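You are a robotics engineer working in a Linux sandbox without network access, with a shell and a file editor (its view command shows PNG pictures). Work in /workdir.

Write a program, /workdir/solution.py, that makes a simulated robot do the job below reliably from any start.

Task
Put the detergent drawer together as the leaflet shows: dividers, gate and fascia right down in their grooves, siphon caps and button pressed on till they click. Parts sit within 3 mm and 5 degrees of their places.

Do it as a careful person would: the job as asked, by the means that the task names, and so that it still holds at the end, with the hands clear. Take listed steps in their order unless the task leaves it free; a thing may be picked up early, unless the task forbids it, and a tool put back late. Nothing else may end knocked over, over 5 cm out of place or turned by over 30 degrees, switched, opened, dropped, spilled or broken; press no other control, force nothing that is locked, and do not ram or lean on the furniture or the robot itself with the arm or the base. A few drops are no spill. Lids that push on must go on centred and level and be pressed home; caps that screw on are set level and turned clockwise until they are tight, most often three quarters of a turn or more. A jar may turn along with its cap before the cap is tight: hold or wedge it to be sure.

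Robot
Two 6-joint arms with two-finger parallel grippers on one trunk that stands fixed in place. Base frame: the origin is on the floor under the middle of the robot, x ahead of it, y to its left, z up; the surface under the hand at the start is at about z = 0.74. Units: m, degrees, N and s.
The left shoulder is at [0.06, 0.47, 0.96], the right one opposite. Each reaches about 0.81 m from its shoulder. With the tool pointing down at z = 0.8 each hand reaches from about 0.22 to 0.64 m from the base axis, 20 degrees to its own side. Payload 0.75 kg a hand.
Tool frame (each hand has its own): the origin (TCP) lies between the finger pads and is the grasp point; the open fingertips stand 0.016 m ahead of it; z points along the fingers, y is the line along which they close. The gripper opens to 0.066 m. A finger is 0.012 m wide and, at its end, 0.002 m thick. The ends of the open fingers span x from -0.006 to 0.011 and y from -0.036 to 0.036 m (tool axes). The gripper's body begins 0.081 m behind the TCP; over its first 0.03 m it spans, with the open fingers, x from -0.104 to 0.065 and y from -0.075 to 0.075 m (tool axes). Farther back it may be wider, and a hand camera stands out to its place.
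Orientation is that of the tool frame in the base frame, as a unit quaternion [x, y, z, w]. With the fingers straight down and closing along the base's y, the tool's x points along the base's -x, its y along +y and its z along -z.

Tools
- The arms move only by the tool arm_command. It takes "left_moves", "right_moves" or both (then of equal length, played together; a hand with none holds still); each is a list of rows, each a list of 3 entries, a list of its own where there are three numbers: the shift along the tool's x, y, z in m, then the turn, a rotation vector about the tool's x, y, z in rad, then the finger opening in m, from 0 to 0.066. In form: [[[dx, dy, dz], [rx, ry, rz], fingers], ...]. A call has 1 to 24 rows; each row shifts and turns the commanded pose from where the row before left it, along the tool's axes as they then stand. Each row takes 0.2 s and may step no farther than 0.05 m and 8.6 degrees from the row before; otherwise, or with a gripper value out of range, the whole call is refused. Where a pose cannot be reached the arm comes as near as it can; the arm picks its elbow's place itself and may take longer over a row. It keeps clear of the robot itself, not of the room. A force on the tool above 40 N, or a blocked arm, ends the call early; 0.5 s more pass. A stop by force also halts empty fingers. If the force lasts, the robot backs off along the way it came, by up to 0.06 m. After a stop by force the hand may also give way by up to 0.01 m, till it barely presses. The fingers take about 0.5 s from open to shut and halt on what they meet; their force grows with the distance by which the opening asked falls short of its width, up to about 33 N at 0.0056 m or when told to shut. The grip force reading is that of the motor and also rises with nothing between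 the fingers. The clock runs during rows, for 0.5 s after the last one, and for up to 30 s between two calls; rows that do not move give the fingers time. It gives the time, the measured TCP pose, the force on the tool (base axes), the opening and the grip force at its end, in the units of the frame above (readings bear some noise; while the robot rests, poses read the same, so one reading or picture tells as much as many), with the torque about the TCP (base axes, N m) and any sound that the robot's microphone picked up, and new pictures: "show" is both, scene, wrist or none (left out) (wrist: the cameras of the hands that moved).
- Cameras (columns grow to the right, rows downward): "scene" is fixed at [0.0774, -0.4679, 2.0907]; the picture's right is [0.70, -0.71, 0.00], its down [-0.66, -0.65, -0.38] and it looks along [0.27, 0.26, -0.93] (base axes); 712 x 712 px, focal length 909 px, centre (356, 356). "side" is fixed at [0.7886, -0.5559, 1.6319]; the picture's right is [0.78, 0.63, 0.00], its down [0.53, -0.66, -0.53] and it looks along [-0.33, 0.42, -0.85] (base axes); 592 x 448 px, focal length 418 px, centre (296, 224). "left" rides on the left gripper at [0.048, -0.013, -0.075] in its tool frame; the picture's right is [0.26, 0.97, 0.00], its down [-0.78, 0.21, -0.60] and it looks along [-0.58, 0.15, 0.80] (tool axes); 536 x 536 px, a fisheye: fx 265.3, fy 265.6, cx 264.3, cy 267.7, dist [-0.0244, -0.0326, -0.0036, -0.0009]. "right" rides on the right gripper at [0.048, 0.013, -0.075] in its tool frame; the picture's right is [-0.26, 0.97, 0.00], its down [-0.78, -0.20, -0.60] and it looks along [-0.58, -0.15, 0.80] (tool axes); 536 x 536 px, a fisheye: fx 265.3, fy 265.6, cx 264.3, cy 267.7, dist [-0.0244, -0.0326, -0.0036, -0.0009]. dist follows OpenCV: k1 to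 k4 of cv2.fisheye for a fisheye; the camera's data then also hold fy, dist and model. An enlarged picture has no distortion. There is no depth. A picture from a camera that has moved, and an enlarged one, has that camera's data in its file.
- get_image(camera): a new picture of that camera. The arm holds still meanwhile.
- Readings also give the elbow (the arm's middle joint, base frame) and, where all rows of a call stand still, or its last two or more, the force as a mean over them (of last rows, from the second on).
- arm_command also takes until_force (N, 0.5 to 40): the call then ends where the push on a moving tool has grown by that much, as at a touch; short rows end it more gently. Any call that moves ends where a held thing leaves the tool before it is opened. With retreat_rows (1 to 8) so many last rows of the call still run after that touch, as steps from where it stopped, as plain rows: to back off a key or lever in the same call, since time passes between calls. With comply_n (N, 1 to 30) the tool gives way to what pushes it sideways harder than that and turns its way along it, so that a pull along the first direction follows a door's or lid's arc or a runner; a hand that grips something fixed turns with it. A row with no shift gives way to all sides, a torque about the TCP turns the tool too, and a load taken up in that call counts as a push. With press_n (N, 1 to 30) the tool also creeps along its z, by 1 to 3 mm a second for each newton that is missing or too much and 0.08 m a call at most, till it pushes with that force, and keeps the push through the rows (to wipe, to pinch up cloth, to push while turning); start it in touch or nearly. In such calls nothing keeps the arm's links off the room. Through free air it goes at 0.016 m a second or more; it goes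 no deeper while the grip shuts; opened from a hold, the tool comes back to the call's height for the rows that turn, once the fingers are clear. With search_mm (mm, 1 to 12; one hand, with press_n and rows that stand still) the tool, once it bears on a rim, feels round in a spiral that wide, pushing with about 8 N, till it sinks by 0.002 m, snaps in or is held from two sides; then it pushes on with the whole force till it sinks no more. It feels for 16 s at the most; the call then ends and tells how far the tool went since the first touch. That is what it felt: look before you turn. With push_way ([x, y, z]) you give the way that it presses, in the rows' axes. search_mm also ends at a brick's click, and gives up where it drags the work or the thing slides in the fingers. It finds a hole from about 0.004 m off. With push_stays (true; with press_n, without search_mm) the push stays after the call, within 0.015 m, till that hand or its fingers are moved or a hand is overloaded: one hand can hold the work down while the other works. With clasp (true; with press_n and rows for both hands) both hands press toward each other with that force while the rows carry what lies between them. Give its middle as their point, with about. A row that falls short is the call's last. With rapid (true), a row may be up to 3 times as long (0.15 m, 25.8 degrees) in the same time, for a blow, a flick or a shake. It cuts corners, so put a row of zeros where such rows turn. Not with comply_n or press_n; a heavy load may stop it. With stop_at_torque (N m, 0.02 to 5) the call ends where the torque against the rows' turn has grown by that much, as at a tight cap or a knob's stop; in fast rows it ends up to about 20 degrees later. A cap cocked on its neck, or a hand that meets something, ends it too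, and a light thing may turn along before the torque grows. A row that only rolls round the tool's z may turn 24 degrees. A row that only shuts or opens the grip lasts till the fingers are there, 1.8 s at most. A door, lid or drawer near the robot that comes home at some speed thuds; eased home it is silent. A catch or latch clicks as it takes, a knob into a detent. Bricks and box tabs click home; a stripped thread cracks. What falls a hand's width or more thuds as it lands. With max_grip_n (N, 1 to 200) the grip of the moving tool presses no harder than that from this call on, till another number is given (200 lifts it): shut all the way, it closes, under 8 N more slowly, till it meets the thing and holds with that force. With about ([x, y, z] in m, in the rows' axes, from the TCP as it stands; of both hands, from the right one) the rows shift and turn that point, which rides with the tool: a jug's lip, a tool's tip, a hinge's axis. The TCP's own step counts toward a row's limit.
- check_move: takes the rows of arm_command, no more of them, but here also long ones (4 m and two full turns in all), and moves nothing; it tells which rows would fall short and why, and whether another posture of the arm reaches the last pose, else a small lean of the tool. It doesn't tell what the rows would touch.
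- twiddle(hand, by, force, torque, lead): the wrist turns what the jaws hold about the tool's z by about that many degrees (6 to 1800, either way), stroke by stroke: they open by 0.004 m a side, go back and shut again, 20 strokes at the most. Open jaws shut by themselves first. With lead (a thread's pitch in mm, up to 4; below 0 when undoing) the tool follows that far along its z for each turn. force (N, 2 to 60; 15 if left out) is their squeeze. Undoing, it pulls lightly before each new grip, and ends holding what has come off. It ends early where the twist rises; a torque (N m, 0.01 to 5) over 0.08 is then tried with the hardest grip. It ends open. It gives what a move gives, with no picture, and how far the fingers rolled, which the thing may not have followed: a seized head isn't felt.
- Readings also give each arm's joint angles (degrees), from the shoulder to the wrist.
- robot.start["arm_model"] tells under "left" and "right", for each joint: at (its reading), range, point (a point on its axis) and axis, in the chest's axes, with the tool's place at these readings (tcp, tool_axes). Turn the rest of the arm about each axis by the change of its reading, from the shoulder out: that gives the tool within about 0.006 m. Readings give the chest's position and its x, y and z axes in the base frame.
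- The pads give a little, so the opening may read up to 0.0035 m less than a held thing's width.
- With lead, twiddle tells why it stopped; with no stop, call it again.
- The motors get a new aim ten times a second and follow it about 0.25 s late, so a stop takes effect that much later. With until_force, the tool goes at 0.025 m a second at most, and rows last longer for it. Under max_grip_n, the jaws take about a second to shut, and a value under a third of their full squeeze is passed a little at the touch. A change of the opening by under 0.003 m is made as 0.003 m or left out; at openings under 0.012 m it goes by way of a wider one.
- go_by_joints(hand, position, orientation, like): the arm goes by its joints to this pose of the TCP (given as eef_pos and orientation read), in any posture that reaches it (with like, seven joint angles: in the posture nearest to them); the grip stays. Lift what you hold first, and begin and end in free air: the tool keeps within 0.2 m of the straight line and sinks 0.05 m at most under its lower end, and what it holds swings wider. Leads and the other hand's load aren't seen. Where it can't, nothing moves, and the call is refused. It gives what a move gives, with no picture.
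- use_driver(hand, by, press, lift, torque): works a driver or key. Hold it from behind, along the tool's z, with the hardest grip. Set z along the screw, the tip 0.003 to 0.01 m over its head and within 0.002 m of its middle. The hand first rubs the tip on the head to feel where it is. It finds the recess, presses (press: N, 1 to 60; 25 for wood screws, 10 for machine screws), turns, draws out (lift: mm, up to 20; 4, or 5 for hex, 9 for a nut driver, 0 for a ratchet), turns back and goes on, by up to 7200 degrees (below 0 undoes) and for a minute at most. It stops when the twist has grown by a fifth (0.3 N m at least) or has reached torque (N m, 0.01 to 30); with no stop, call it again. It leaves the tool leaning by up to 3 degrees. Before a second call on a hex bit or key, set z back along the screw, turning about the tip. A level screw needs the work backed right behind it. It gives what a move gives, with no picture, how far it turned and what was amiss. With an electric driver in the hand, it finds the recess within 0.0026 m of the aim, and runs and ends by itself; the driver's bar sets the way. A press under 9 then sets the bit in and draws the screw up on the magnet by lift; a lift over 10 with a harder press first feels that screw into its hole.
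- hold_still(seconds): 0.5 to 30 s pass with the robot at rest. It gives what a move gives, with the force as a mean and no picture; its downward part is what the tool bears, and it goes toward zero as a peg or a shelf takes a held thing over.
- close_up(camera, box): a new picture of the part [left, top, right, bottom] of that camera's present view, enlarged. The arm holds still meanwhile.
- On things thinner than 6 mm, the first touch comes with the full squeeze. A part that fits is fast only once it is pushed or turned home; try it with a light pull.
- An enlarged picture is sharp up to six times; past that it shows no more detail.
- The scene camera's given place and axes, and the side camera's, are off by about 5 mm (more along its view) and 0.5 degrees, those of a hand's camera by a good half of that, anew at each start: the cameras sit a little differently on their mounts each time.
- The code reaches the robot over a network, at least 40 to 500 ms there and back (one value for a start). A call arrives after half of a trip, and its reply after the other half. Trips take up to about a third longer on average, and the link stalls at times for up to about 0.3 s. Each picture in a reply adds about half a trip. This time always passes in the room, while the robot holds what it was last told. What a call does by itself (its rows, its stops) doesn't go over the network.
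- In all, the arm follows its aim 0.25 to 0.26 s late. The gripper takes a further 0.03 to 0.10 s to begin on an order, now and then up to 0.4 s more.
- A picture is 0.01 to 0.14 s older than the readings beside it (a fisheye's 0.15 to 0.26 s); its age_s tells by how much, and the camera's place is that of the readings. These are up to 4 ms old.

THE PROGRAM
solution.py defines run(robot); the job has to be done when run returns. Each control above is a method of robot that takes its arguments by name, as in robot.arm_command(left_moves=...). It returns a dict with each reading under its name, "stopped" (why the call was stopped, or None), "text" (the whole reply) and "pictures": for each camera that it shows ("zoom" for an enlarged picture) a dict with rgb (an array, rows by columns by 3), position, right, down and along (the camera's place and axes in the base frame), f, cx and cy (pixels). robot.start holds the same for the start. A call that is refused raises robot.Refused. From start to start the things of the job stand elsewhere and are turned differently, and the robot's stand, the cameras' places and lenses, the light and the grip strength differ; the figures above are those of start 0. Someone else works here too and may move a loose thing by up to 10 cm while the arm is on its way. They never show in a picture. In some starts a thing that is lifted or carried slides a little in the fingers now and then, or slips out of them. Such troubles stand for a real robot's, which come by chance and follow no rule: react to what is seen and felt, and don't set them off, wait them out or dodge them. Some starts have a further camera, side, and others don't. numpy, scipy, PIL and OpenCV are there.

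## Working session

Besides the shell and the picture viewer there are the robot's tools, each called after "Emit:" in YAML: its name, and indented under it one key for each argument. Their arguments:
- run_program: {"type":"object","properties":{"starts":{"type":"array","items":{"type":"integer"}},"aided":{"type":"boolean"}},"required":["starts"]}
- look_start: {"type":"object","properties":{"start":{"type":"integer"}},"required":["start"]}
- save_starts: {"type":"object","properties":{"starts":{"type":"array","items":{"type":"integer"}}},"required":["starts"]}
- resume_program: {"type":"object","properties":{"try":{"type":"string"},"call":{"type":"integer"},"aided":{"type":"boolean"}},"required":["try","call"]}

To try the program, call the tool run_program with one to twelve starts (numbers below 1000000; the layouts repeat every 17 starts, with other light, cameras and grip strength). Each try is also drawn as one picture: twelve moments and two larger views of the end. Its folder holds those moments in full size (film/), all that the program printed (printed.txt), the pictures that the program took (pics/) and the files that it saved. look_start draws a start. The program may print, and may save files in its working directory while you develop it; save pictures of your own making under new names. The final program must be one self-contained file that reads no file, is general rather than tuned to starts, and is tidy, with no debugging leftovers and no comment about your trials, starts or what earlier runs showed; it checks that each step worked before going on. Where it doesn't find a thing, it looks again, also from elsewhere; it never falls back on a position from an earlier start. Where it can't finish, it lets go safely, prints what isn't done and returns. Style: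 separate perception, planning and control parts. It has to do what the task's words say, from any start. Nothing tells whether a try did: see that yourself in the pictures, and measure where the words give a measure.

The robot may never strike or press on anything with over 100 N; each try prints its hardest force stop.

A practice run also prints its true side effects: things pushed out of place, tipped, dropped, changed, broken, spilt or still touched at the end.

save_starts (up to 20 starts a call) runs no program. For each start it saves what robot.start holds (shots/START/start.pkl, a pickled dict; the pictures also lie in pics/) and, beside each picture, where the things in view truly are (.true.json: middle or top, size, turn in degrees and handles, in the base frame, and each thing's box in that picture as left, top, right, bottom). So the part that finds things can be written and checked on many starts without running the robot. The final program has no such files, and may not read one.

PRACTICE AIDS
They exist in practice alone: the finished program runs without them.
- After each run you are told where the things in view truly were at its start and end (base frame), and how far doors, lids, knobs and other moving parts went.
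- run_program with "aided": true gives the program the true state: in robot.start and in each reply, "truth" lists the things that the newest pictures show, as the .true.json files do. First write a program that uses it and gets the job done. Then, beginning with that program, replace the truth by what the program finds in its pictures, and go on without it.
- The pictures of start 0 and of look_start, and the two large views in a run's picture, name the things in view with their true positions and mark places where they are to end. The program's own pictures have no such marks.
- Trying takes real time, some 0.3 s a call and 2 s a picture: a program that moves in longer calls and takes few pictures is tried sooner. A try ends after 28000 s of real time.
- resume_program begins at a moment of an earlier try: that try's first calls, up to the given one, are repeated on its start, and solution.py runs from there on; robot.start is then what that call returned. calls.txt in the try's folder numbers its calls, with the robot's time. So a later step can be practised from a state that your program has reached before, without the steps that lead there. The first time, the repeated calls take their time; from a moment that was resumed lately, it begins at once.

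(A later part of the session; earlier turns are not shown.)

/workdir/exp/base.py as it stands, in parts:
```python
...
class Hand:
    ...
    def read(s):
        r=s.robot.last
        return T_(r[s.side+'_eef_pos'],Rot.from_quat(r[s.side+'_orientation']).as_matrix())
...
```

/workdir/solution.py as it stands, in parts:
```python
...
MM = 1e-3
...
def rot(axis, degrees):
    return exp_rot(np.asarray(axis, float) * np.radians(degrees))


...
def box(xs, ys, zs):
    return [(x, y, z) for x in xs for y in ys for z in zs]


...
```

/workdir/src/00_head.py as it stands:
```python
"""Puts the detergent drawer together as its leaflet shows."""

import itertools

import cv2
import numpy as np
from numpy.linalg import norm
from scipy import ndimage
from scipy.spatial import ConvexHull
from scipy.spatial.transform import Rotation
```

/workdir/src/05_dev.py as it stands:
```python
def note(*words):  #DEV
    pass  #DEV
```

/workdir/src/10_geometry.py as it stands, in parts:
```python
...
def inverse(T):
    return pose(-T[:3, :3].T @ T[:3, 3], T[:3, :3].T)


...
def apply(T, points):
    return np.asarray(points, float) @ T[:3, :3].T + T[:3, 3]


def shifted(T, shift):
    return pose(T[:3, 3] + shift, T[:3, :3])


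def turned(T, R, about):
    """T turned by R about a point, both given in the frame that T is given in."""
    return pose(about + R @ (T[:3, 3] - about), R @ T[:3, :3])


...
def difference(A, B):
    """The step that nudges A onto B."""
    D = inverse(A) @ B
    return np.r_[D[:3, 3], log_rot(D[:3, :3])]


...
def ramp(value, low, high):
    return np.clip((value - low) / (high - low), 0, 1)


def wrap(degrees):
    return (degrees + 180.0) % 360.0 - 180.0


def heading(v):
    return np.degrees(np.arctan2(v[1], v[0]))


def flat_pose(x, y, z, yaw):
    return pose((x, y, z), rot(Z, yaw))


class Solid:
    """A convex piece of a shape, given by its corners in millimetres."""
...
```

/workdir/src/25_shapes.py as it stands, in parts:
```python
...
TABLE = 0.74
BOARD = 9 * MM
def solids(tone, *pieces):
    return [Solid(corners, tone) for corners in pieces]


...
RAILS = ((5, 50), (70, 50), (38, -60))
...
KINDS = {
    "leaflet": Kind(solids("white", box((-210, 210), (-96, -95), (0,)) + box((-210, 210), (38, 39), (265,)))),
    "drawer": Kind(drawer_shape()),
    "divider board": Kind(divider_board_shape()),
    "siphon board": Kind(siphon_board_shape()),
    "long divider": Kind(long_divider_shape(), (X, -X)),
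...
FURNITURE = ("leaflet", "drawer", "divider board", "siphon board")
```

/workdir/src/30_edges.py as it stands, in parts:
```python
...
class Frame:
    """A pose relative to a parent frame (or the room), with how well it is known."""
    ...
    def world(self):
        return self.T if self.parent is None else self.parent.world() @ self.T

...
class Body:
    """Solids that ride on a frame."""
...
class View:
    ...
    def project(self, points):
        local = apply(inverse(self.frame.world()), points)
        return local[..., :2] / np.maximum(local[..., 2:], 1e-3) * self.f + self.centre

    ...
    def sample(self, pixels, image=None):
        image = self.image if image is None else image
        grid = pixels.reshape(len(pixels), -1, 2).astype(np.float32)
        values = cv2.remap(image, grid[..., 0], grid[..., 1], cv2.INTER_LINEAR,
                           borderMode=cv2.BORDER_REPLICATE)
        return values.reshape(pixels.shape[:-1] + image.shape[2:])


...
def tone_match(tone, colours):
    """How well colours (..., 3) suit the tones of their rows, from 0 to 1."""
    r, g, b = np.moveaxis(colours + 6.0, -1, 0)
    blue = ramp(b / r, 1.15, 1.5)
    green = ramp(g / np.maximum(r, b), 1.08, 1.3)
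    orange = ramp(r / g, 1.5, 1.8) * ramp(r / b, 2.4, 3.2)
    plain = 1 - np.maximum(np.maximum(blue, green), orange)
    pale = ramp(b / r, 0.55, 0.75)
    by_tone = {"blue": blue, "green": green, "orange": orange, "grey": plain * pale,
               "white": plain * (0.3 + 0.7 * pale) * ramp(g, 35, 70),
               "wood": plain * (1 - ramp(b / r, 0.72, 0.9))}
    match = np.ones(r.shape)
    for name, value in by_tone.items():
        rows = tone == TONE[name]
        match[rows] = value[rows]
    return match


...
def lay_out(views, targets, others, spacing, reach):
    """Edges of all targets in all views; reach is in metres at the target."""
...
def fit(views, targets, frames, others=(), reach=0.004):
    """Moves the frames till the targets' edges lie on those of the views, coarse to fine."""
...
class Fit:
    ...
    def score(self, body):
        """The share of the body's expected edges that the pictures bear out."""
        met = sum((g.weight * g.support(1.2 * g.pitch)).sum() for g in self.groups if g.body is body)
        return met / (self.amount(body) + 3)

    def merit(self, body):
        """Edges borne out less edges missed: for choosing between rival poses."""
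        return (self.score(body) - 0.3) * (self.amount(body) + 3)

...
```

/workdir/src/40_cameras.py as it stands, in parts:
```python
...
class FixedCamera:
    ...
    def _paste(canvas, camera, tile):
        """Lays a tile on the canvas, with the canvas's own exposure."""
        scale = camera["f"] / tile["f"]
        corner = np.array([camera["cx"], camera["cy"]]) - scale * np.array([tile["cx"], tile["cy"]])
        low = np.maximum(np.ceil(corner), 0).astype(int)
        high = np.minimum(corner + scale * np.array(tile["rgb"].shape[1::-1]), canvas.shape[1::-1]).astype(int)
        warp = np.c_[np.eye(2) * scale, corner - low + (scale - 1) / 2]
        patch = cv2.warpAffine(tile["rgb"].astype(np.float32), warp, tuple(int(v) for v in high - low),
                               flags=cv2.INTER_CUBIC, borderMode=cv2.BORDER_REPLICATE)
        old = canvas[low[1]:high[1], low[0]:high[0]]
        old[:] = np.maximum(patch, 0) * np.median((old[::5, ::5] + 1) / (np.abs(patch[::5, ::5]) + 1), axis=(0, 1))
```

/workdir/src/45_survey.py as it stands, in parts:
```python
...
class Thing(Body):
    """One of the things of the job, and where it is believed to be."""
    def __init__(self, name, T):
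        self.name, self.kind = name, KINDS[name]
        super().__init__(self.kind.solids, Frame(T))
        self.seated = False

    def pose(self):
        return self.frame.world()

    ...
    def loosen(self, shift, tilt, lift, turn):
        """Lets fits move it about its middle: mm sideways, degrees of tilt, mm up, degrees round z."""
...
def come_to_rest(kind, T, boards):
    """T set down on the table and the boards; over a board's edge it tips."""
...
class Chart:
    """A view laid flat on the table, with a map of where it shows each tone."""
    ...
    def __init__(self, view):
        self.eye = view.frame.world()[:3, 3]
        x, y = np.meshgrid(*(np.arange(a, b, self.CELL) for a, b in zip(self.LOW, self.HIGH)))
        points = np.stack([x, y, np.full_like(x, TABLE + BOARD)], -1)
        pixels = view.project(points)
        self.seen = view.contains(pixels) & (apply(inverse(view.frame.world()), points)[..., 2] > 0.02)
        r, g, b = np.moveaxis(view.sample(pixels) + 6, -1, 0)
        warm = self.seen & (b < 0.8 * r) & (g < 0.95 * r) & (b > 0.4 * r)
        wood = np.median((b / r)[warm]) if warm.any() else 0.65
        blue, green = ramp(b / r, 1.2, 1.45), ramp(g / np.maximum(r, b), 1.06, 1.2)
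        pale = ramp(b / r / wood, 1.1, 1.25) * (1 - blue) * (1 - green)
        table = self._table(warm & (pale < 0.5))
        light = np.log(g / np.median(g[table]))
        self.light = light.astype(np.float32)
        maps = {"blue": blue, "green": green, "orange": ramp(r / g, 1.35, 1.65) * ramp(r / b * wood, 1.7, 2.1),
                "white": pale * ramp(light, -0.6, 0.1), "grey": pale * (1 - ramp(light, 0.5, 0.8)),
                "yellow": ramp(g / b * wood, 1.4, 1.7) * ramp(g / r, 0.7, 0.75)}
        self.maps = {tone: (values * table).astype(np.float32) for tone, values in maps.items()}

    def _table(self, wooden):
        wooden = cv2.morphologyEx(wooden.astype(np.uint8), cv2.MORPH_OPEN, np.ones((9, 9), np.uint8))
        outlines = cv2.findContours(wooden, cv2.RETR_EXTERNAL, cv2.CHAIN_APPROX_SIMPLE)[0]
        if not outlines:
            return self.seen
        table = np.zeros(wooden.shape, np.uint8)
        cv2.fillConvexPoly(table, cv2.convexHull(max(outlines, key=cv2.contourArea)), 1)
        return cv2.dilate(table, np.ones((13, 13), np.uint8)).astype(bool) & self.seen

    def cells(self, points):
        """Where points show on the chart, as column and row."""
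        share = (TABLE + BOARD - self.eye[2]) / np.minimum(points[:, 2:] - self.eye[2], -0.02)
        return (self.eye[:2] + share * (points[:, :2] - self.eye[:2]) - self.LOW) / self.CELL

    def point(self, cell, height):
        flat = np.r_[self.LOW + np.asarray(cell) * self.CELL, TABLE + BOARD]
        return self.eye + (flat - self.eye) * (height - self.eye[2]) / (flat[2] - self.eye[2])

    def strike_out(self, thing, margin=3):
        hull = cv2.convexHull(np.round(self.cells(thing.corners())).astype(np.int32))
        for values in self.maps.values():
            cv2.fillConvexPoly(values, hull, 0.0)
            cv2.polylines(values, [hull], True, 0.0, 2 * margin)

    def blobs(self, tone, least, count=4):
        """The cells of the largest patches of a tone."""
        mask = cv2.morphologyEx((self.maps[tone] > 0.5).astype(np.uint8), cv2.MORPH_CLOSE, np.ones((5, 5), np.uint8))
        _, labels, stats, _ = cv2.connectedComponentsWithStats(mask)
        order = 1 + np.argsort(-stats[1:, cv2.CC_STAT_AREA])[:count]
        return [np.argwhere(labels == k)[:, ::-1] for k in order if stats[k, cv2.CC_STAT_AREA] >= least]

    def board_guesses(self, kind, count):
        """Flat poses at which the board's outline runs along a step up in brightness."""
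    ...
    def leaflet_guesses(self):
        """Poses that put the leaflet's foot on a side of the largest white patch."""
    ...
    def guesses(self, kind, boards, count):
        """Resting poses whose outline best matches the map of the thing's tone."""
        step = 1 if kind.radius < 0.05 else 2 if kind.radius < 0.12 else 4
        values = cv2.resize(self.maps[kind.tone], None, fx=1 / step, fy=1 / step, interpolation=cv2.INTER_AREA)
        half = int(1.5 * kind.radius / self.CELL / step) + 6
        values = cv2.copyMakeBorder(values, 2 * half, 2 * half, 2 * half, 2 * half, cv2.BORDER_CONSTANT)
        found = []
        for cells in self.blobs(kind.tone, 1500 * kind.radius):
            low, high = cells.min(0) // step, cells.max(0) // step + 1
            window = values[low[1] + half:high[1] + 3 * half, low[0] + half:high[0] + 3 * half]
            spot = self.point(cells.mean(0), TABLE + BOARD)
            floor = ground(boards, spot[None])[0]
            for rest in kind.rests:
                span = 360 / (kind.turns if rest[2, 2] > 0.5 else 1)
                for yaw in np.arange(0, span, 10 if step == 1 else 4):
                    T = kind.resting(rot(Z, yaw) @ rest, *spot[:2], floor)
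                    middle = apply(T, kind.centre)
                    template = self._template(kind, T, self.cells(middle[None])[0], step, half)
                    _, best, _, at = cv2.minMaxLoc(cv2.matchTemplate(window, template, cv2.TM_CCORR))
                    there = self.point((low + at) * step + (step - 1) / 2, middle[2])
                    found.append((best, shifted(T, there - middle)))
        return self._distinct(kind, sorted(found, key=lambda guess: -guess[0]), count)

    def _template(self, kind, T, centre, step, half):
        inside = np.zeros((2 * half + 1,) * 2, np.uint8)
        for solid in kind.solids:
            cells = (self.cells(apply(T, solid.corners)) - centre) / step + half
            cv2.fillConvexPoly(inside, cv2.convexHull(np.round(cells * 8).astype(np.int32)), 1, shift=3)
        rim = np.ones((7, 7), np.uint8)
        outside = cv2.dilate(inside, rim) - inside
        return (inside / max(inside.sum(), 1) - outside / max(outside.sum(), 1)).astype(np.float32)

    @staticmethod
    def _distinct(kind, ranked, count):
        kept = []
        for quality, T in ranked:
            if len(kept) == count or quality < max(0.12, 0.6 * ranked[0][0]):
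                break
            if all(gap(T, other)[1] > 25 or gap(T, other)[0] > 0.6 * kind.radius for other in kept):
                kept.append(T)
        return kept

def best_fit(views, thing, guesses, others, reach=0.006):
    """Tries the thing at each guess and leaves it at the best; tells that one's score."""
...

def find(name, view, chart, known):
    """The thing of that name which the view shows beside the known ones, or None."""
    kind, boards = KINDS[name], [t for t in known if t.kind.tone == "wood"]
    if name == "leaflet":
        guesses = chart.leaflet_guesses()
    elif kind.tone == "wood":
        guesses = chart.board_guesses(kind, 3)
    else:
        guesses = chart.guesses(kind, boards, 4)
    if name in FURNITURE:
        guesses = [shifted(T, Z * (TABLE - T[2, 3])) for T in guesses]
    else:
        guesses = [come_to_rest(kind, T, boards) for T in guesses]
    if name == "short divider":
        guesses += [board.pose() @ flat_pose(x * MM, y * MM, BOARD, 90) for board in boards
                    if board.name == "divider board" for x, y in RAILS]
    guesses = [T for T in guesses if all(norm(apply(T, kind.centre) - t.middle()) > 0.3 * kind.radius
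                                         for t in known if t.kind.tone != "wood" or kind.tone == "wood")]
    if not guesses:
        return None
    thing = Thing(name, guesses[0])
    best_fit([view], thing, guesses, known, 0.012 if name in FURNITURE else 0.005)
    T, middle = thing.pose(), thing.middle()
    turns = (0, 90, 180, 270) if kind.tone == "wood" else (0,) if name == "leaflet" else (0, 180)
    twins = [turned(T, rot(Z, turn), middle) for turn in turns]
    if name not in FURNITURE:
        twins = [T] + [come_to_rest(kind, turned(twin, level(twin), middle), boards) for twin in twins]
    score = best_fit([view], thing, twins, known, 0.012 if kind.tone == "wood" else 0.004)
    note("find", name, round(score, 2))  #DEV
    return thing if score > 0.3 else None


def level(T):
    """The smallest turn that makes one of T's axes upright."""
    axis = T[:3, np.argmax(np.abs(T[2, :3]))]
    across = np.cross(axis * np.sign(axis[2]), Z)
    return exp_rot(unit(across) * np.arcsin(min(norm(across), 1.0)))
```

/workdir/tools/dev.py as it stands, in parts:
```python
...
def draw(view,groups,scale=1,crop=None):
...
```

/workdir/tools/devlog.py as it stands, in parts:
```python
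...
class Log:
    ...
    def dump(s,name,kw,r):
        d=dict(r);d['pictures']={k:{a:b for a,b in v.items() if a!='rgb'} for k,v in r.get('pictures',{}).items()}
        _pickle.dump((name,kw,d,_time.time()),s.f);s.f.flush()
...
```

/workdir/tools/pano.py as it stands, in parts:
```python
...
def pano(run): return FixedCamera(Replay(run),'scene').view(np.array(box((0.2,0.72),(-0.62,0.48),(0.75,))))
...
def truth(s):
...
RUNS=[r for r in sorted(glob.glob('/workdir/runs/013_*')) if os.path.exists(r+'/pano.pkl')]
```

View /workdir/view/a.png

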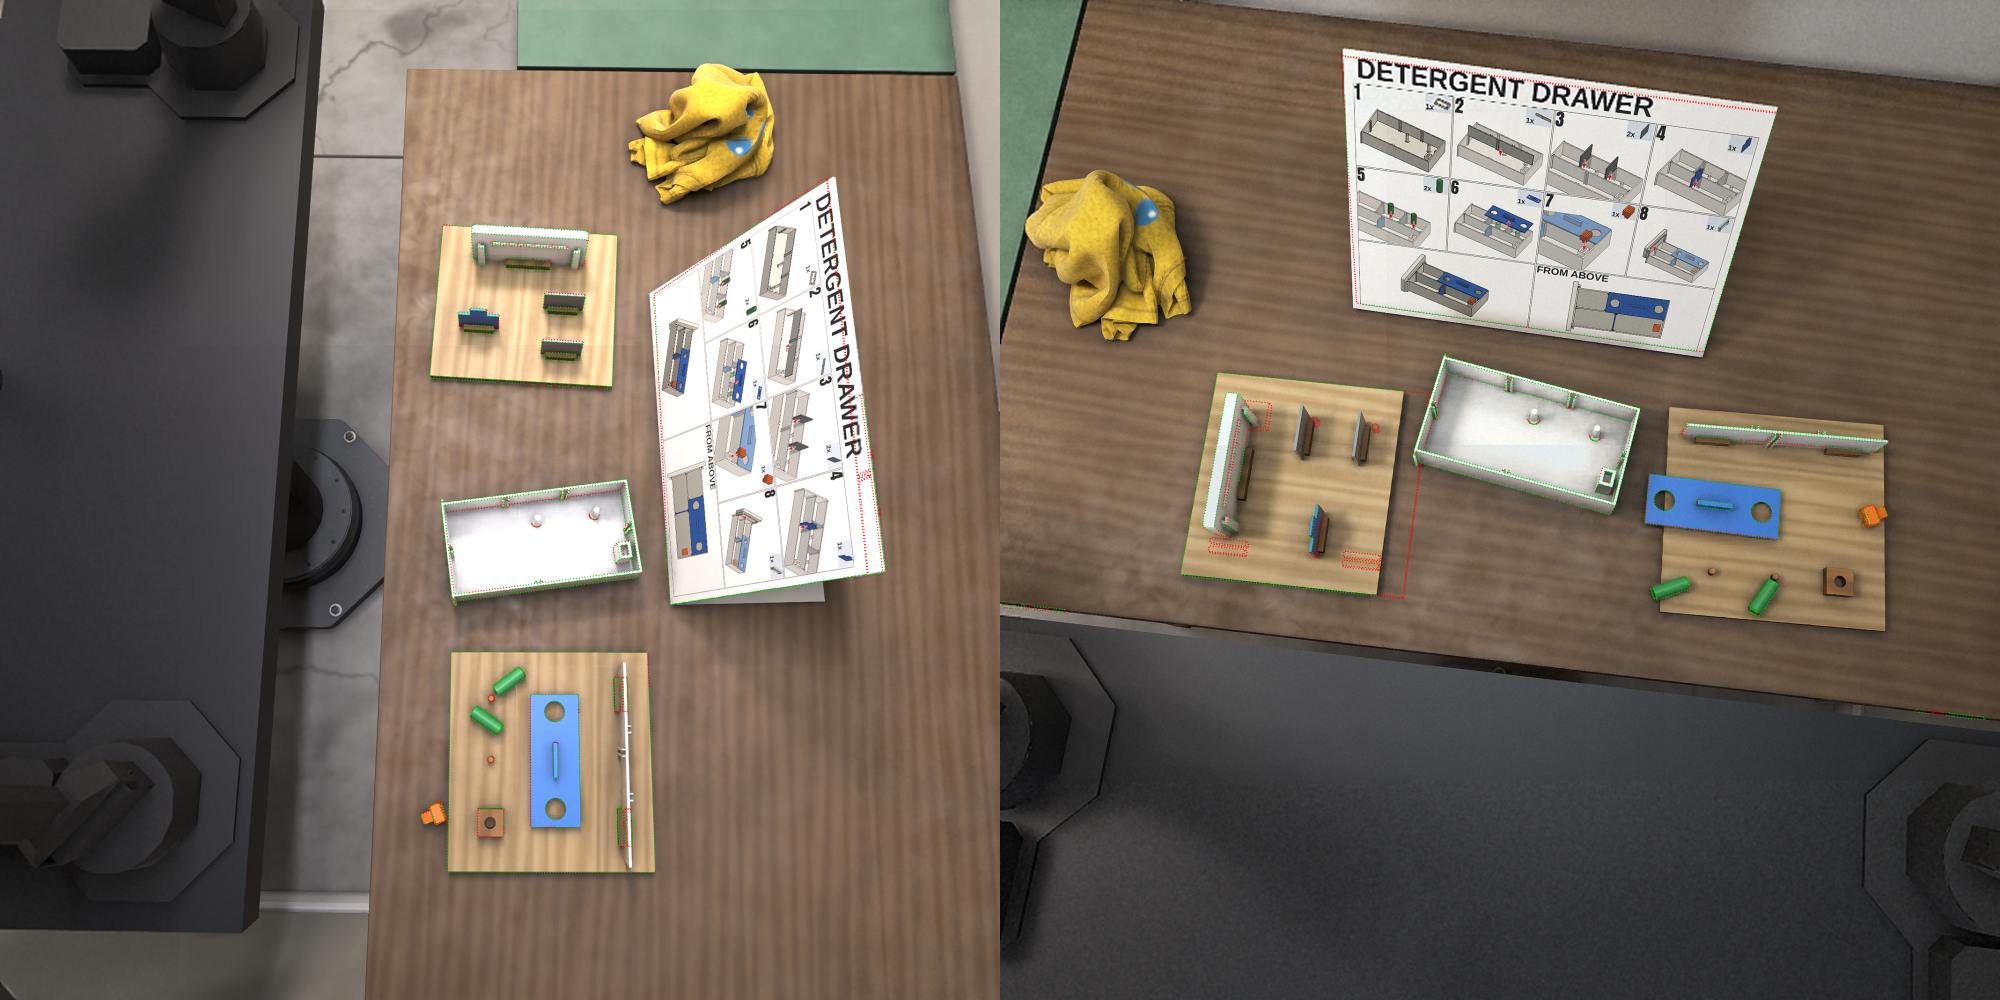

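```bash
cd /workdir && cat > exp/charts2.py <<'E'
import sys,time;sys.path.insert(0,'tools')
from pano import *
rows=[]
for s,(x0,y0) in ((26,(.3,.15)),(26,(.35,-.42)),(21,(.3,-.5)),(19,(.35,.12)),(23,(.38,.08)),(24,(.2,-.45))):
    v=pano(f'runs/013_start{s}');c=Chart(v)
    i,j=int((y0+.75)*1000),int((x0-.1)*1000)
    x,y=np.meshgrid(x0+np.arange(300)*.001,y0+np.arange(300)*.001)
    im=v.sample(v.project(np.stack([x,y,x*0+.749],-1)))
    m=np.dstack([c.maps[k][i:i+300,j:j+300] for k in ('orange','white','grey')])*255
    r=np.log((im[...,2]+6)/(im[...,0]+6));r=np.dstack([(r+.7)/.7*255]*3)
    rows.append(np.clip(np.vstack([im[::-1],m[::-1],r[::-1]]),0,255).astype(np.uint8)[...,::-1])
cv2.imwrite('view/a.png',np.hstack(rows))
E
rm -f view/a.png; python3 exp/charts2.py
```

```text
(no output)
```

View /workdir/view/a.png

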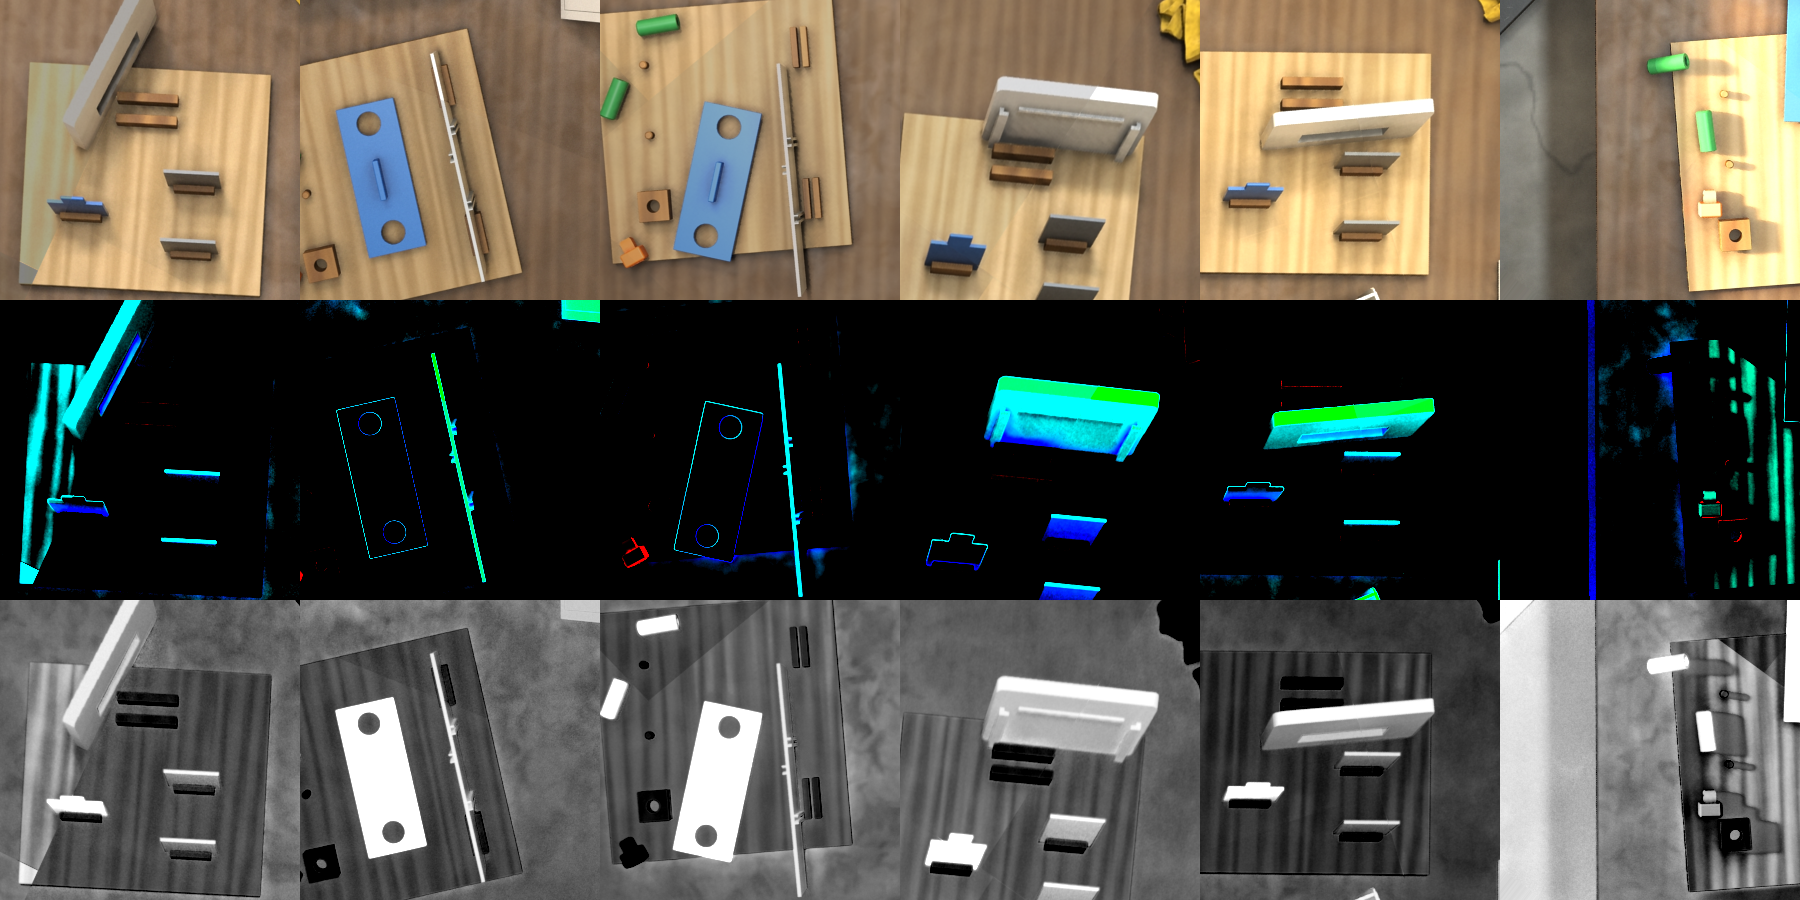

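```bash
cd /workdir && python3 - <<'E'
p='src/40_cameras.py';s=open(p).read()
s=s.replace('''        old[:] = np.maximum(patch, 0) * np.median((old[::5, ::5] + 1) / (np.abs(patch[::5, ::5]) + 1), axis=(0, 1))
''','''        patch = np.maximum(patch, 0) + 1
        gain = np.median((old[::5, ::5] + 1) / patch[::5, ::5], axis=(0, 1))
        if gain.mean() < 1:
            gain = cv2.GaussianBlur(old + 1, (0, 0), 3) / cv2.GaussianBlur(patch, (0, 0), 3)
        old[:] = patch * gain
''').replace('''"""Lays a tile on the canvas, with the canvas's own exposure."""''','''"""Lays a tile on the canvas; a tile that is exposed for longer only adds its fine detail."""''')
open(p,'w').write(s)
p='src/45_survey.py';s=open(p).read()
a=s.index('    def _template(');b=s.index('    @staticmethod\n    def _distinct')
s=s[:a]+'''    def _template(self, kind, T, centre, step, half):
        """Rewards the tone within the thing's outline, most on its top, and none of it around."""
        whole, top = np.zeros((2, 2 * half + 1, 2 * half + 1), np.uint8)
        summit = apply(T, kind.corners)[:, 2].max()
        for solid in kind.solids:
            corners = apply(T, solid.corners)
            for mask, points in ((whole, corners), (top, corners[corners[:, 2] > summit - 0.013])):
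                if len(points):
                    cells = (self.cells(points) - centre) / step + half
                    cv2.fillConvexPoly(mask, cv2.convexHull(np.round(cells * 8).astype(np.int32)), 1, shift=3)
        around = cv2.dilate(whole, np.ones((7, 7), np.uint8)) - whole
        return sum(weight * mask / max(mask.sum(), 1)
                   for weight, mask in ((0.5, whole), (0.5, top), (-1, around))).astype(np.float32)

'''+s[b:]
s=s.replace("np.arange(0, span, 10 if step == 1 else 4)","np.arange(0, span, min(0.25 / kind.radius, 10))")
s=s.replace("step = 1 if kind.radius < 0.05 else 2 if kind.radius < 0.12 else 4","step = 1 if kind.radius < 0.05 else 2")
s=s.replace("half = int(1.5 * kind.radius / self.CELL / step) + 6","half = int(1.25 * kind.radius / self.CELL / step) + 6")
s=s.replace('''        return cv2.dilate(table, np.ones((13, 13), np.uint8)).astype(bool) & self.seen''','''        return cv2.erode(table, np.ones((7, 7), np.uint8)).astype(bool) & self.seen''')
s=s.replace('''        self.maps = {tone: (values * table).astype(np.float32) for tone, values in maps.items()}''','''        self.maps = {tone: (values * (table if tone in ("white", "grey") else self.seen)).astype(np.float32)
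                     for tone, values in maps.items()}''')
a=s.index('def find(');b=s.index('def level(')
s=s[:a]+'''def find(name, view, chart, known):
    """The thing of that name which the view shows beside the known ones, or None."""
    kind, boards = KINDS[name], [t for t in known if t.kind.tone == "wood"]
    if name == "leaflet":
        guesses = chart.leaflet_guesses()
    elif kind.tone == "wood":
        guesses = chart.board_guesses(kind, 3)
    elif name == "drawer":
        guesses = [shifted(T, Z * (TABLE - T[2, 3])) for T in chart.guesses(kind, boards, 4)]
    else:
        guesses = [come_to_rest(kind, T, boards) for T in chart.guesses(kind, boards, 4)]
    if name == "short divider":
        guesses += [board.pose() @ flat_pose(x * MM, y * MM, BOARD, 90) for board in boards
                    if board.name == "divider board" for x, y in RAILS]
    guesses = [T for T in guesses if all(norm(apply(T, kind.centre) - t.middle()) > 0.3 * kind.radius
                                         for t in known if t.kind.tone != "wood" or kind.tone == "wood")]
    if not guesses:
        return None
    thing = Thing(name, guesses[0])
    best_fit([view], thing, guesses, known, 0.012 if name in FURNITURE else 0.005)
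    T, middle = thing.pose(), thing.middle()
    turns = (0, 90, 180, 270) if kind.tone == "wood" else (0,) if name == "leaflet" else (0, 180)
    twins = [turned(T, rot(Z, turn), middle) for turn in turns]
    if name not in FURNITURE:
        twins = [T] + [come_to_rest(kind, turned(twin, level(twin), middle), boards) for twin in twins]
    thing.score = best_fit([view], thing, twins, known, 0.012 if kind.tone == "wood" else 0.004)
    note("find", name, round(thing.score, 2))  #DEV
    return thing if thing.score > (0.1 if name == "leaflet" else 0.27) else None


def find_all(names, view, chart, known):
    """Adds what it finds to the known things; of rivals for a place the clearer one gets it."""
    for _, group in itertools.groupby(names, lambda name: KINDS[name].tone):
        wanted = list(group)
        while wanted:
            found = [find(name, view, chart, known) for name in dict.fromkeys(wanted)]
            wanted = [name for name in wanted if any(thing and thing.name == name for thing in found)]
            fresh = []
            for thing in sorted(filter(None, found), key=lambda thing: -thing.score):
                if all(norm(thing.middle() - t.middle()) > thing.kind.radius + t.kind.radius for t in fresh):
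                    fresh.append(thing)
                    wanted.remove(thing.name)
                    if thing.kind.tone != "wood":
                        chart.strike_out(thing, 15 if thing.name == "leaflet" else 3)
            known += fresh


'''+s[b:]
s=s.replace("        self.seated = False\n","        self.seated, self.score = False, 0.0\n")
open(p,'w').write(s)
p='src/30_edges.py';s=open(p).read()
s=s.replace("(self.score(body) - 0.3)","(self.score(body) - 0.22)")
open(p,'w').write(s)
E
cat > exp/surv.py <<'E'
import sys,time;sys.path.insert(0,'tools')
from pano import *
ORDER=['drawer','siphon board','divider board','leaflet','cover','gate','cap','cap','button','fascia','long divider','short divider','short divider']
for r in RUNS:
    s=int(r.split('start')[1])
    if sys.argv[1:] and str(s) not in sys.argv[1:]: continue
    t0=time.time();v=pano(r);c=Chart(v);known=[];tr=truth(s);o=[]
    find_all(ORDER[:3],v,c,known)
    if 1:
        for t in known: t.loosen(15,.02,.02,3)
        C0=v.frame.T.copy();fit([v],known,[v.frame]+[t.frame for t in known],[],.003)
        o.append(str((difference(C0,v.frame.T)/U).round(1)));c=Chart(v);c.strike_out(known[0])
    find_all(ORDER[3:],v,c,known)
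    left=list(ORDER)
    for t in known:
        n=t.name;left.remove(n)
        m=[x for x in tr if x['kind']==n]
        if not m: o.append(f'{n[:4]}:?{t.score:.2f}');continue
        x=min(m,key=lambda x:norm(x['centre']-t.middle()));d=norm((x['centre']-t.middle())[:2])/MM
        a=wrap(heading(t.pose()[:3,0])-x['yaw']);bad=d>(45 if n=='leaflet' else 28) or (n in('drawer','long divider','siphon board','divider board','leaflet') and abs(a)>5)
        o.append(f'{n[:4]}:{t.score:.2f}'+(f'[BAD {d:.0f} {a:.0f}]' if bad else ''))
    print(s,'%.0fs'%(time.time()-t0),' '.join(o),'MISSING' if left else '',left or '',flush=True)
    pickle.dump([(t.name,t.pose()) for t in known],open(r+'/found.pkl','wb'))
    g=lay_out([v],known,[],6,0.002);im=np.clip(draw(v,g),0,255).astype(np.uint8);cv2.imwrite(f'view/s{s}.png',im)
E
(python3 exp/surv.py 17 18 19 21 22 & python3 exp/surv.py 23 24 25 26 27 31; wait) 2>&1 | sort
```

```text
                                                          ~~~~~~~~~~~~~^^^^^^^^^^^^^^^^^
                                                          ~~~~~~~~~~~~~^^^^^^^^^^^^^^^^^
               ^^^^^^^^^^^^^^^^^^^^^^^^^^^^^^^^^^^^^^^^^^^^^^^^^^^^^^^^^^^^^
               ^^^^^^^^^^^^^^^^^^^^^^^^^^^^^^^^^^^^^^^^^^^^^^^^^^^^^^^^^^^^^
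               for weight, mask in ((0.5, whole), (0.5, top), (-1, around))).astype(np.float32)
               for weight, mask in ((0.5, whole), (0.5, top), (-1, around))).astype(np.float32)
               ~~~~~~~^~~~~~
               ~~~~~~~^~~~~~
             ~~~~^^^^^^^^^^^^^^^^^^^^^^^^^^
             ~~~~^^^^^^^^^^^^^^^^^^^^^^^^^^
           ~~~^^^^^^^^^^^^^^^^^^^^^^^^^^^^^^^^^^^
           ~~~^^^^^^^^^^^^^^^^^^^^^^^^^^^^^^^^^^^
    find_all(ORDER[:3],v,c,known)
    find_all(ORDER[:3],v,c,known)
    found = [find(name, view, chart, known) for name in dict.fromkeys(wanted)]
    found = [find(name, view, chart, known) for name in dict.fromkeys(wanted)]
    guesses = [shifted(T, Z * (TABLE - T[2, 3])) for T in chart.guesses(kind, boards, 4)]
    guesses = [shifted(T, Z * (TABLE - T[2, 3])) for T in chart.guesses(kind, boards, 4)]
    return sum(weight * mask / max(mask.sum(), 1)
    return sum(weight * mask / max(mask.sum(), 1)
    return sum(weight * mask / max(mask.sum(), 1)
    return sum(weight * mask / max(mask.sum(), 1)
    template = self._template(kind, T, self.cells(middle[None])[0], step, half)
    template = self._template(kind, T, self.cells(middle[None])[0], step, half)
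    ~~~~~~~~^^^^^^^^^^^^^^^^^^^^^
    ~~~~~~~~^^^^^^^^^^^^^^^^^^^^^
  File "/workdir/exp/surv.py", line 8, in <module>
  File "/workdir/exp/surv.py", line 8, in <module>
  File "/workdir/src/45_survey.py", line 170, in guesses
  File "/workdir/src/45_survey.py", line 170, in guesses
  File "/workdir/src/45_survey.py", line 187, in <genexpr>
  File "/workdir/src/45_survey.py", line 187, in <genexpr>
  File "/workdir/src/45_survey.py", line 187, in _template
  File "/workdir/src/45_survey.py", line 187, in _template
  File "/workdir/src/45_survey.py", line 225, in find
  File "/workdir/src/45_survey.py", line 225, in find
  File "/workdir/src/45_survey.py", line 252, in find_all
  File "/workdir/src/45_survey.py", line 252, in find_all
OverflowError: Python integer -1 out of bounds for uint8
OverflowError: Python integer -1 out of bounds for uint8
Traceback (most recent call last):
Traceback (most recent call last):
```

```bash
cd /workdir && sed -i 's/(-1, around)/(-1.0, around)/' src/45_survey.py && (python3 exp/surv.py 17 18 19 21 22 & python3 exp/surv.py 23 24 25 26 27 31; wait) 2>&1 | tail -14
```

```text
17 11s [-0.2 -0.1 -4.3  0.   0.  -0. ] draw:0.74 siph:0.56 divi:0.49 leaf:0.34 cove:0.58 gate:0.52 cap:0.77 cap:0.75 butt:0.59 long:0.70 fasc:0.66 shor:0.49 shor:0.47  
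23 11s [ 0.  -0.8  2.7 -0.3 -0.   0. ] draw:0.67 siph:0.64 divi:0.60 leaf:?0.35 cove:0.70 cap:0.82 cap:0.73 butt:0.62 long:0.63 fasc:0.53 shor:0.42[BAD 241 -0] shor:0.46[BAD 251 180] MISSING ['gate']
18 13s [-0.2  0.4 -4.5  0.2  0.  -0. ] draw:0.70 siph:0.52 divi:0.48 leaf:?0.36 cove:0.71 gate:0.50 cap:0.72 cap:0.61 butt:0.60 long:0.67 fasc:0.60 shor:0.42[BAD 484 -2] shor:0.52[BAD 428 -2]  
24 13s [-0.2  1.  -3.4  0.4  0.1 -0. ] draw:0.64 divi:0.44 siph:0.43 leaf:?0.42 cove:0.69 gate:0.50 cap:0.74 cap:0.56 long:0.64 fasc:0.58 shor:0.49 shor:0.47 MISSING ['button']
25 13s [-2.  -0.2 -1.8 -0.   0.6 -0. ] draw:0.81 divi:0.52 siph:0.42 leaf:0.34 cove:0.69 gate:0.53 cap:0.71 cap:0.68 butt:0.53 long:0.78 fasc:0.65 shor:0.60 shor:0.49  
19 14s [-0.7 -0.7  3.4 -0.2  0.2 -0. ] draw:0.65 siph:0.64 divi:0.45 leaf:?0.34 cove:0.58 gate:0.51 cap:0.73 cap:0.64 butt:0.42 long:0.74 fasc:0.53 shor:0.61 shor:0.47  
26 14s [ 0.5 -0.8  4.2 -0.3 -0.2  0. ] draw:0.57 siph:0.65 divi:0.43 leaf:0.22 cove:0.62 gate:0.36 cap:0.76 cap:0.57 butt:0.61 long:0.73 fasc:0.59 shor:0.34 shor:0.33  
21 14s [ 1.3  0.7  1.8  0.1 -0.4  0. ] draw:0.71 siph:0.66 divi:0.63 leaf:?0.29 cove:0.54 cap:0.68 cap:0.73 butt:0.39 long:0.74 fasc:0.72 shor:0.37 shor:0.33 MISSING ['gate']
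27 12s [ -0.8  -1.5 -11.9  -0.2   0.2  -0. ] draw:0.41 divi:0.42 siph:0.36 leaf:0.42 cove:0.73 cap:0.68 cap:0.61 butt:0.56 long:0.66 fasc:0.61 shor:0.30 shor:0.42[BAD 319 179] MISSING ['gate']
22 14s [-0.7 -2.1  0.7 -0.4  0.2 -0. ] draw:0.59 divi:0.62 siph:0.54 leaf:?0.35 cove:0.68 gate:0.51 cap:0.75 cap:0.68 butt:0.62 fasc:0.86 long:0.78 shor:0.54 shor:0.51  
31 12s [ 0.5  0.3 -9.3  0.1 -0.1  0. ] draw:0.56 siph:0.39 divi:0.37 leaf:?0.44 cove:0.75 gate:0.44 cap:0.72 cap:0.60 butt:0.72 fasc:0.83 long:0.79 shor:0.53 shor:0.51  
```

```bash
cd /workdir && rm -f view/a.png; python3 - <<'E'
import sys;sys.path.insert(0,'tools')
from pano import *
ims=[]
for s in (18,21,23,27):
    r=f'runs/013_start{s}';F=pickle.load(open(r+'/found.pkl','rb'));v=pano(r)
    for n,T in F:
        if n in('short divider','gate'): print(s,n,T[:3,3],T[2,:3].round(2))
    c=Chart(v)
    for n,T in F:
        if n in('leaflet','cover','drawer'): c.strike_out(Thing(n,T),15 if n=='leaflet' else 3)
    ims.append(cv2.resize(np.dstack([c.maps['blue'],c.maps['grey'],c.maps['white']])[::-1]*255,None,fx=.5,fy=.5,interpolation=cv2.INTER_AREA))
cv2.imwrite('view/a.png',np.hstack(ims))
E
```

```text
18 gate [0.442 0.188 0.749] [0.01 0.01 1.  ]
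18 short divider [ 0.295 -0.257  0.74 ] [-0.    0.05  1.  ]
18 short divider [ 0.292 -0.187  0.74 ] [0. 0. 1.]
21 short divider [0.472 0.153 0.749] [-0.01  0.02  1.  ]
21 short divider [0.473 0.218 0.749] [-0.01  0.02  1.  ]
23 short divider [0.293 0.146 0.74 ] [-0.    0.03  1.  ]
23 short divider [0.293 0.08  0.74 ] [ 0.   -0.03  1.  ]
27 short divider [0.542 0.267 0.749] [0.01 0.01 1.  ]
27 short divider [0.287 0.01  0.74 ] [-0. -0.  1.][ WARN:0@1.988] global loadsave.cpp:1063 imwrite_ Unsupported depth image for selected encoder is fallbacked to CV_8U.
```

View /workdir/view/a.png

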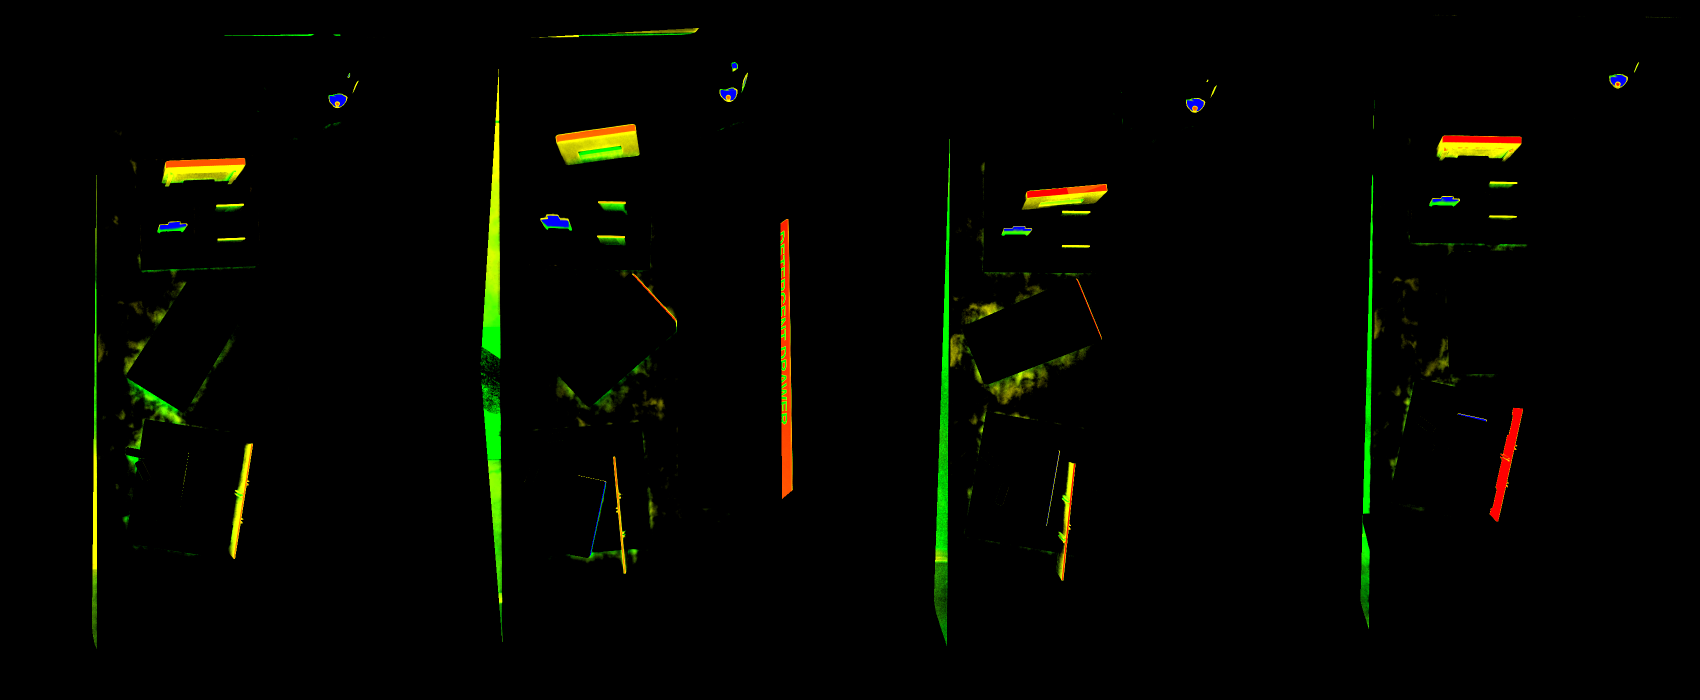

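```bash
cd /workdir && cat > exp/leaf.py <<'E'
import sys,time;sys.path.insert(0,'tools')
from pano import *
for s in (17,25,26,21):
    r=f'runs/013_start{s}';F=pickle.load(open(r+'/found.pkl','rb'));v=pano(r)
    known=[Thing(n,T) for n,T in F[:3]]
    for t in known: t.loosen(15,.02,.02,3)
    fit([v],known,[v.frame]+[t.frame for t in known],[],.003)
    c=Chart(v);c.strike_out(known[0])
    cells=c.blobs('white',20000,1)[0]
    hull=cv2.approxPolyDP(cv2.convexHull(cells.astype(np.int32)),6,True)[:,0]
    L=dict(F)['leaflet']
    print(s)
    for h in hull:
        a=apply(inverse(L),c.point(h,.74));b=apply(inverse(L),c.point(h,1.005))
        print('   ',(a if a[1]<-.05 else b)*1000)
E
python3 exp/leaf.py
```

```text
17
    [209.181 -94.608  -0.045]
    [234.872  -3.681 265.098]
    [207.254  55.966 265.179]
    [-213.461   46.833  265.05 ]
    [-212.617 -102.431   -0.173]
25
    [-211.193   44.396  265.382]
    [-213.024 -104.723    0.14 ]
    [ 209.987 -104.617   -0.418]
    [210.017  44.479 264.826]
26
    [-198.692   37.544  265.092]
    [-208.32   -93.858    0.422]
    [214.273 -87.229  -0.115]
    [208.339  31.834 264.604]
21
    [211.671 -85.233  -0.712]
    [210.099  44.797 263.98 ]
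    [192.258  65.816 264.001]
    [-211.48    61.03   265.646]
    [-213.09   -90.252    1.019]
```

```bash
cd /workdir && python3 - <<'E'
p='src/25_shapes.py';s=open(p).read()
s=s.replace("box((-210, 210), (38, 39), (265,))","box((-210, 210), (52, 53), (265,))")
open(p,'w').write(s)
p='src/30_edges.py';s=open(p).read()
s=s.replace("blue = ramp(b / r, 1.15, 1.5)","blue = ramp(b / r, 1.05, 1.4)")
open(p,'w').write(s)
p='src/45_survey.py';s=open(p).read()
a=s.index('    def _table(');b=s.index('    def cells(')
s=s[:a]+'''    def _table(self, wooden, x, y):
        """The cells of the table top; notes the line x = edge[0] + edge[1] * y of its near edge."""
        wooden = cv2.morphologyEx(wooden.astype(np.uint8), cv2.MORPH_OPEN, np.ones((15, 15), np.uint8))
        outlines = cv2.findContours(wooden, cv2.RETR_EXTERNAL, cv2.CHAIN_APPROX_SIMPLE)[0]
        self.edge = np.array([self.LOW[0], 0.0])
        if not outlines:
            return self.seen
        outline = max(outlines, key=cv2.contourArea)
        table = cv2.drawContours(np.zeros(wooden.shape, np.uint8), [outline], 0, 1, -1)
        rows = np.flatnonzero(table.any(1))[::10]
        line = stats.siegelslopes(x[rows, table[rows].argmax(1)], y[rows, 0])
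        if abs(line.slope) < 0.1:
            self.edge = np.array([line.intercept, line.slope])
        cv2.fillConvexPoly(table, cv2.convexHull(outline), 1)
        return (table > 0) & self.seen & (x > self.edge[0] + self.edge[1] * y + 0.004)

'''+s[b:]
s=s.replace("table = self._table(warm & (pale < 0.5))","table = self._table(warm & (pale < 0.5), x, y)")
s=s.replace('''        _, labels, stats, _ = cv2.connectedComponentsWithStats(mask)
        order = 1 + np.argsort(-stats[1:, cv2.CC_STAT_AREA])[:count]
        return [np.argwhere(labels == k)[:, ::-1] for k in order if stats[k, cv2.CC_STAT_AREA] >= least]
''','''        _, labels, sizes, _ = cv2.connectedComponentsWithStats(mask)
        order = 1 + np.argsort(-sizes[1:, cv2.CC_STAT_AREA])[:count]
        return [np.argwhere(labels == k)[:, ::-1] for k in order if sizes[k, cv2.CC_STAT_AREA] >= least]

    def cloth(self):
        """A body that surely holds the yellow cloth, if there is one."""
        for cells in self.blobs("yellow", 8000, 1):
            outline = cv2.approxPolyDP(cv2.convexHull(cells.astype(np.int32)), 4, True)[:, 0]
            rim = [self.point(cell, TABLE + 0.015) for cell in outline]
            middle = np.mean(rim, 0)
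            corners = [p + Z * h for p in rim for h in (-0.015, 0.02)] + [(p + middle) / 2 + Z * 0.07 for p in rim]
            return Body([Solid(np.array(corners) / MM, "other")], Frame(np.eye(4)))
''')
s=s.replace('''    def strike_out(self, thing, margin=3):
        hull = cv2.convexHull(np.round(self.cells(thing.corners())).astype(np.int32))
''','''    def strike_out(self, body, margin=4):
        corners = apply(body.frame.world(), np.concatenate([solid.corners for solid in body.solids]))
        hull = cv2.convexHull(np.round(self.cells(corners)).astype(np.int32))
''')
s=s.replace('''15 if thing.name == "leaflet" else 3)''','''15 if thing.name == "leaflet" else 4)''')
s=s.replace('''    if name == "short divider":
        guesses +=''','''    if name in ("short divider", "gate"):
        guesses +=''')
open(p,'w').write(s)
p='src/00_head.py';s=open(p).read()
s=s.replace("from scipy import ndimage","from scipy import ndimage, stats")
open(p,'w').write(s)
p='exp/surv.py';s=open(p).read()
s=s.replace("c.strike_out(known[0])","c.strike_out(known[0]);cl=c.cloth();o.append('edge %s cloth %s'%(c.edge.round(3),cl and cl.solids[0].centre[:2].round(2)));cl and c.strike_out(cl)").replace("o.append(str((difference(C0,v.frame.T)/U).round(1)));","")
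open(p,'w').write(s)
E
(python3 exp/surv.py 17 18 19 21 22 & python3 exp/surv.py 23 24 25 26 27 31; wait) 2>&1 | tail -14
```

```text
23 10s edge [0.295 0.006] cloth [0.72 0.45] draw:0.67 siph:0.64 divi:0.60 leaf:?0.68 cove:0.70 gate:0.53 cap:0.82 cap:0.73 butt:0.62 long:0.63 fasc:0.53 MISSING ['short divider', 'short divider']
17 10s edge [0.293 0.   ] cloth [0.71 0.41] draw:0.74 siph:0.56 divi:0.49 leaf:0.52 cove:0.58 gate:0.56 cap:0.77 cap:0.75 butt:0.59 long:0.70 fasc:0.66 shor:0.48 shor:0.46  
24 12s edge [ 0.297 -0.004] cloth [0.71 0.51] draw:0.64 divi:0.44 siph:0.43 leaf:?0.70 cove:0.69 gate:0.52 cap:0.74 cap:0.56 long:0.64 fasc:0.58 shor:0.49 shor:0.47 MISSING ['button']
18 12s edge [0.295 0.   ] cloth [0.72 0.46] draw:0.70 siph:0.52 divi:0.48 leaf:?0.68 cove:0.71 gate:0.54 cap:0.72 cap:0.61 butt:0.60 long:0.67 fasc:0.60 shor:0.35 shor:0.35  
25 13s edge [0.188 0.011] cloth [0.62 0.5 ] draw:0.81 divi:0.52 siph:0.42 leaf:0.67 cove:0.70 gate:0.54 cap:0.71 cap:0.68 butt:0.53 long:0.78 fasc:0.65 shor:0.58 shor:0.48  
19 13s edge [ 0.286 -0.   ] cloth [0.71 0.41] draw:0.65 siph:0.64 divi:0.45 leaf:?0.75 cove:0.59 gate:0.55 cap:0.73 cap:0.64 butt:0.42 long:0.74 fasc:0.53 shor:0.61 shor:0.47  
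21 12s edge [ 0.244 -0.007] cloth [0.66 0.46] draw:0.71 siph:0.66 divi:0.63 leaf:?0.62 cove:0.55 gate:0.32 cap:0.68 cap:0.73 butt:0.39 long:0.74 fasc:0.72 shor:0.37 shor:0.33  
26 14s edge [ 0.25  -0.011] cloth None draw:0.57 siph:0.65 divi:0.43 leaf:0.62 cove:0.62 gate:0.40 cap:0.76 cap:0.57 butt:0.61 long:0.73 fasc:0.59 shor:0.34 shor:0.33  
27 12s edge [0.291 0.011] cloth [0.72 0.5 ] draw:0.41 divi:0.42 siph:0.36 leaf:0.68 cove:0.73 gate:0.53 cap:0.68 cap:0.61 butt:0.56 long:0.66 fasc:0.61 shor:0.30 shor:0.27  
22 13s edge [ 0.344 -0.01 ] cloth [0.77 0.4 ] draw:0.59 divi:0.62 siph:0.54 leaf:?0.41 cove:0.69 gate:0.54 cap:0.75 cap:0.68 butt:0.62 fasc:0.86 long:0.78 shor:0.53 shor:0.51  
31 10s edge [0.334 0.   ] cloth [0.75 0.37] draw:0.56 siph:0.39 divi:0.37 leaf:?0.45 cove:0.75 gate:0.47 cap:0.72 cap:0.60 butt:0.72 fasc:0.83 long:0.79 shor:0.53 shor:0.51  
```

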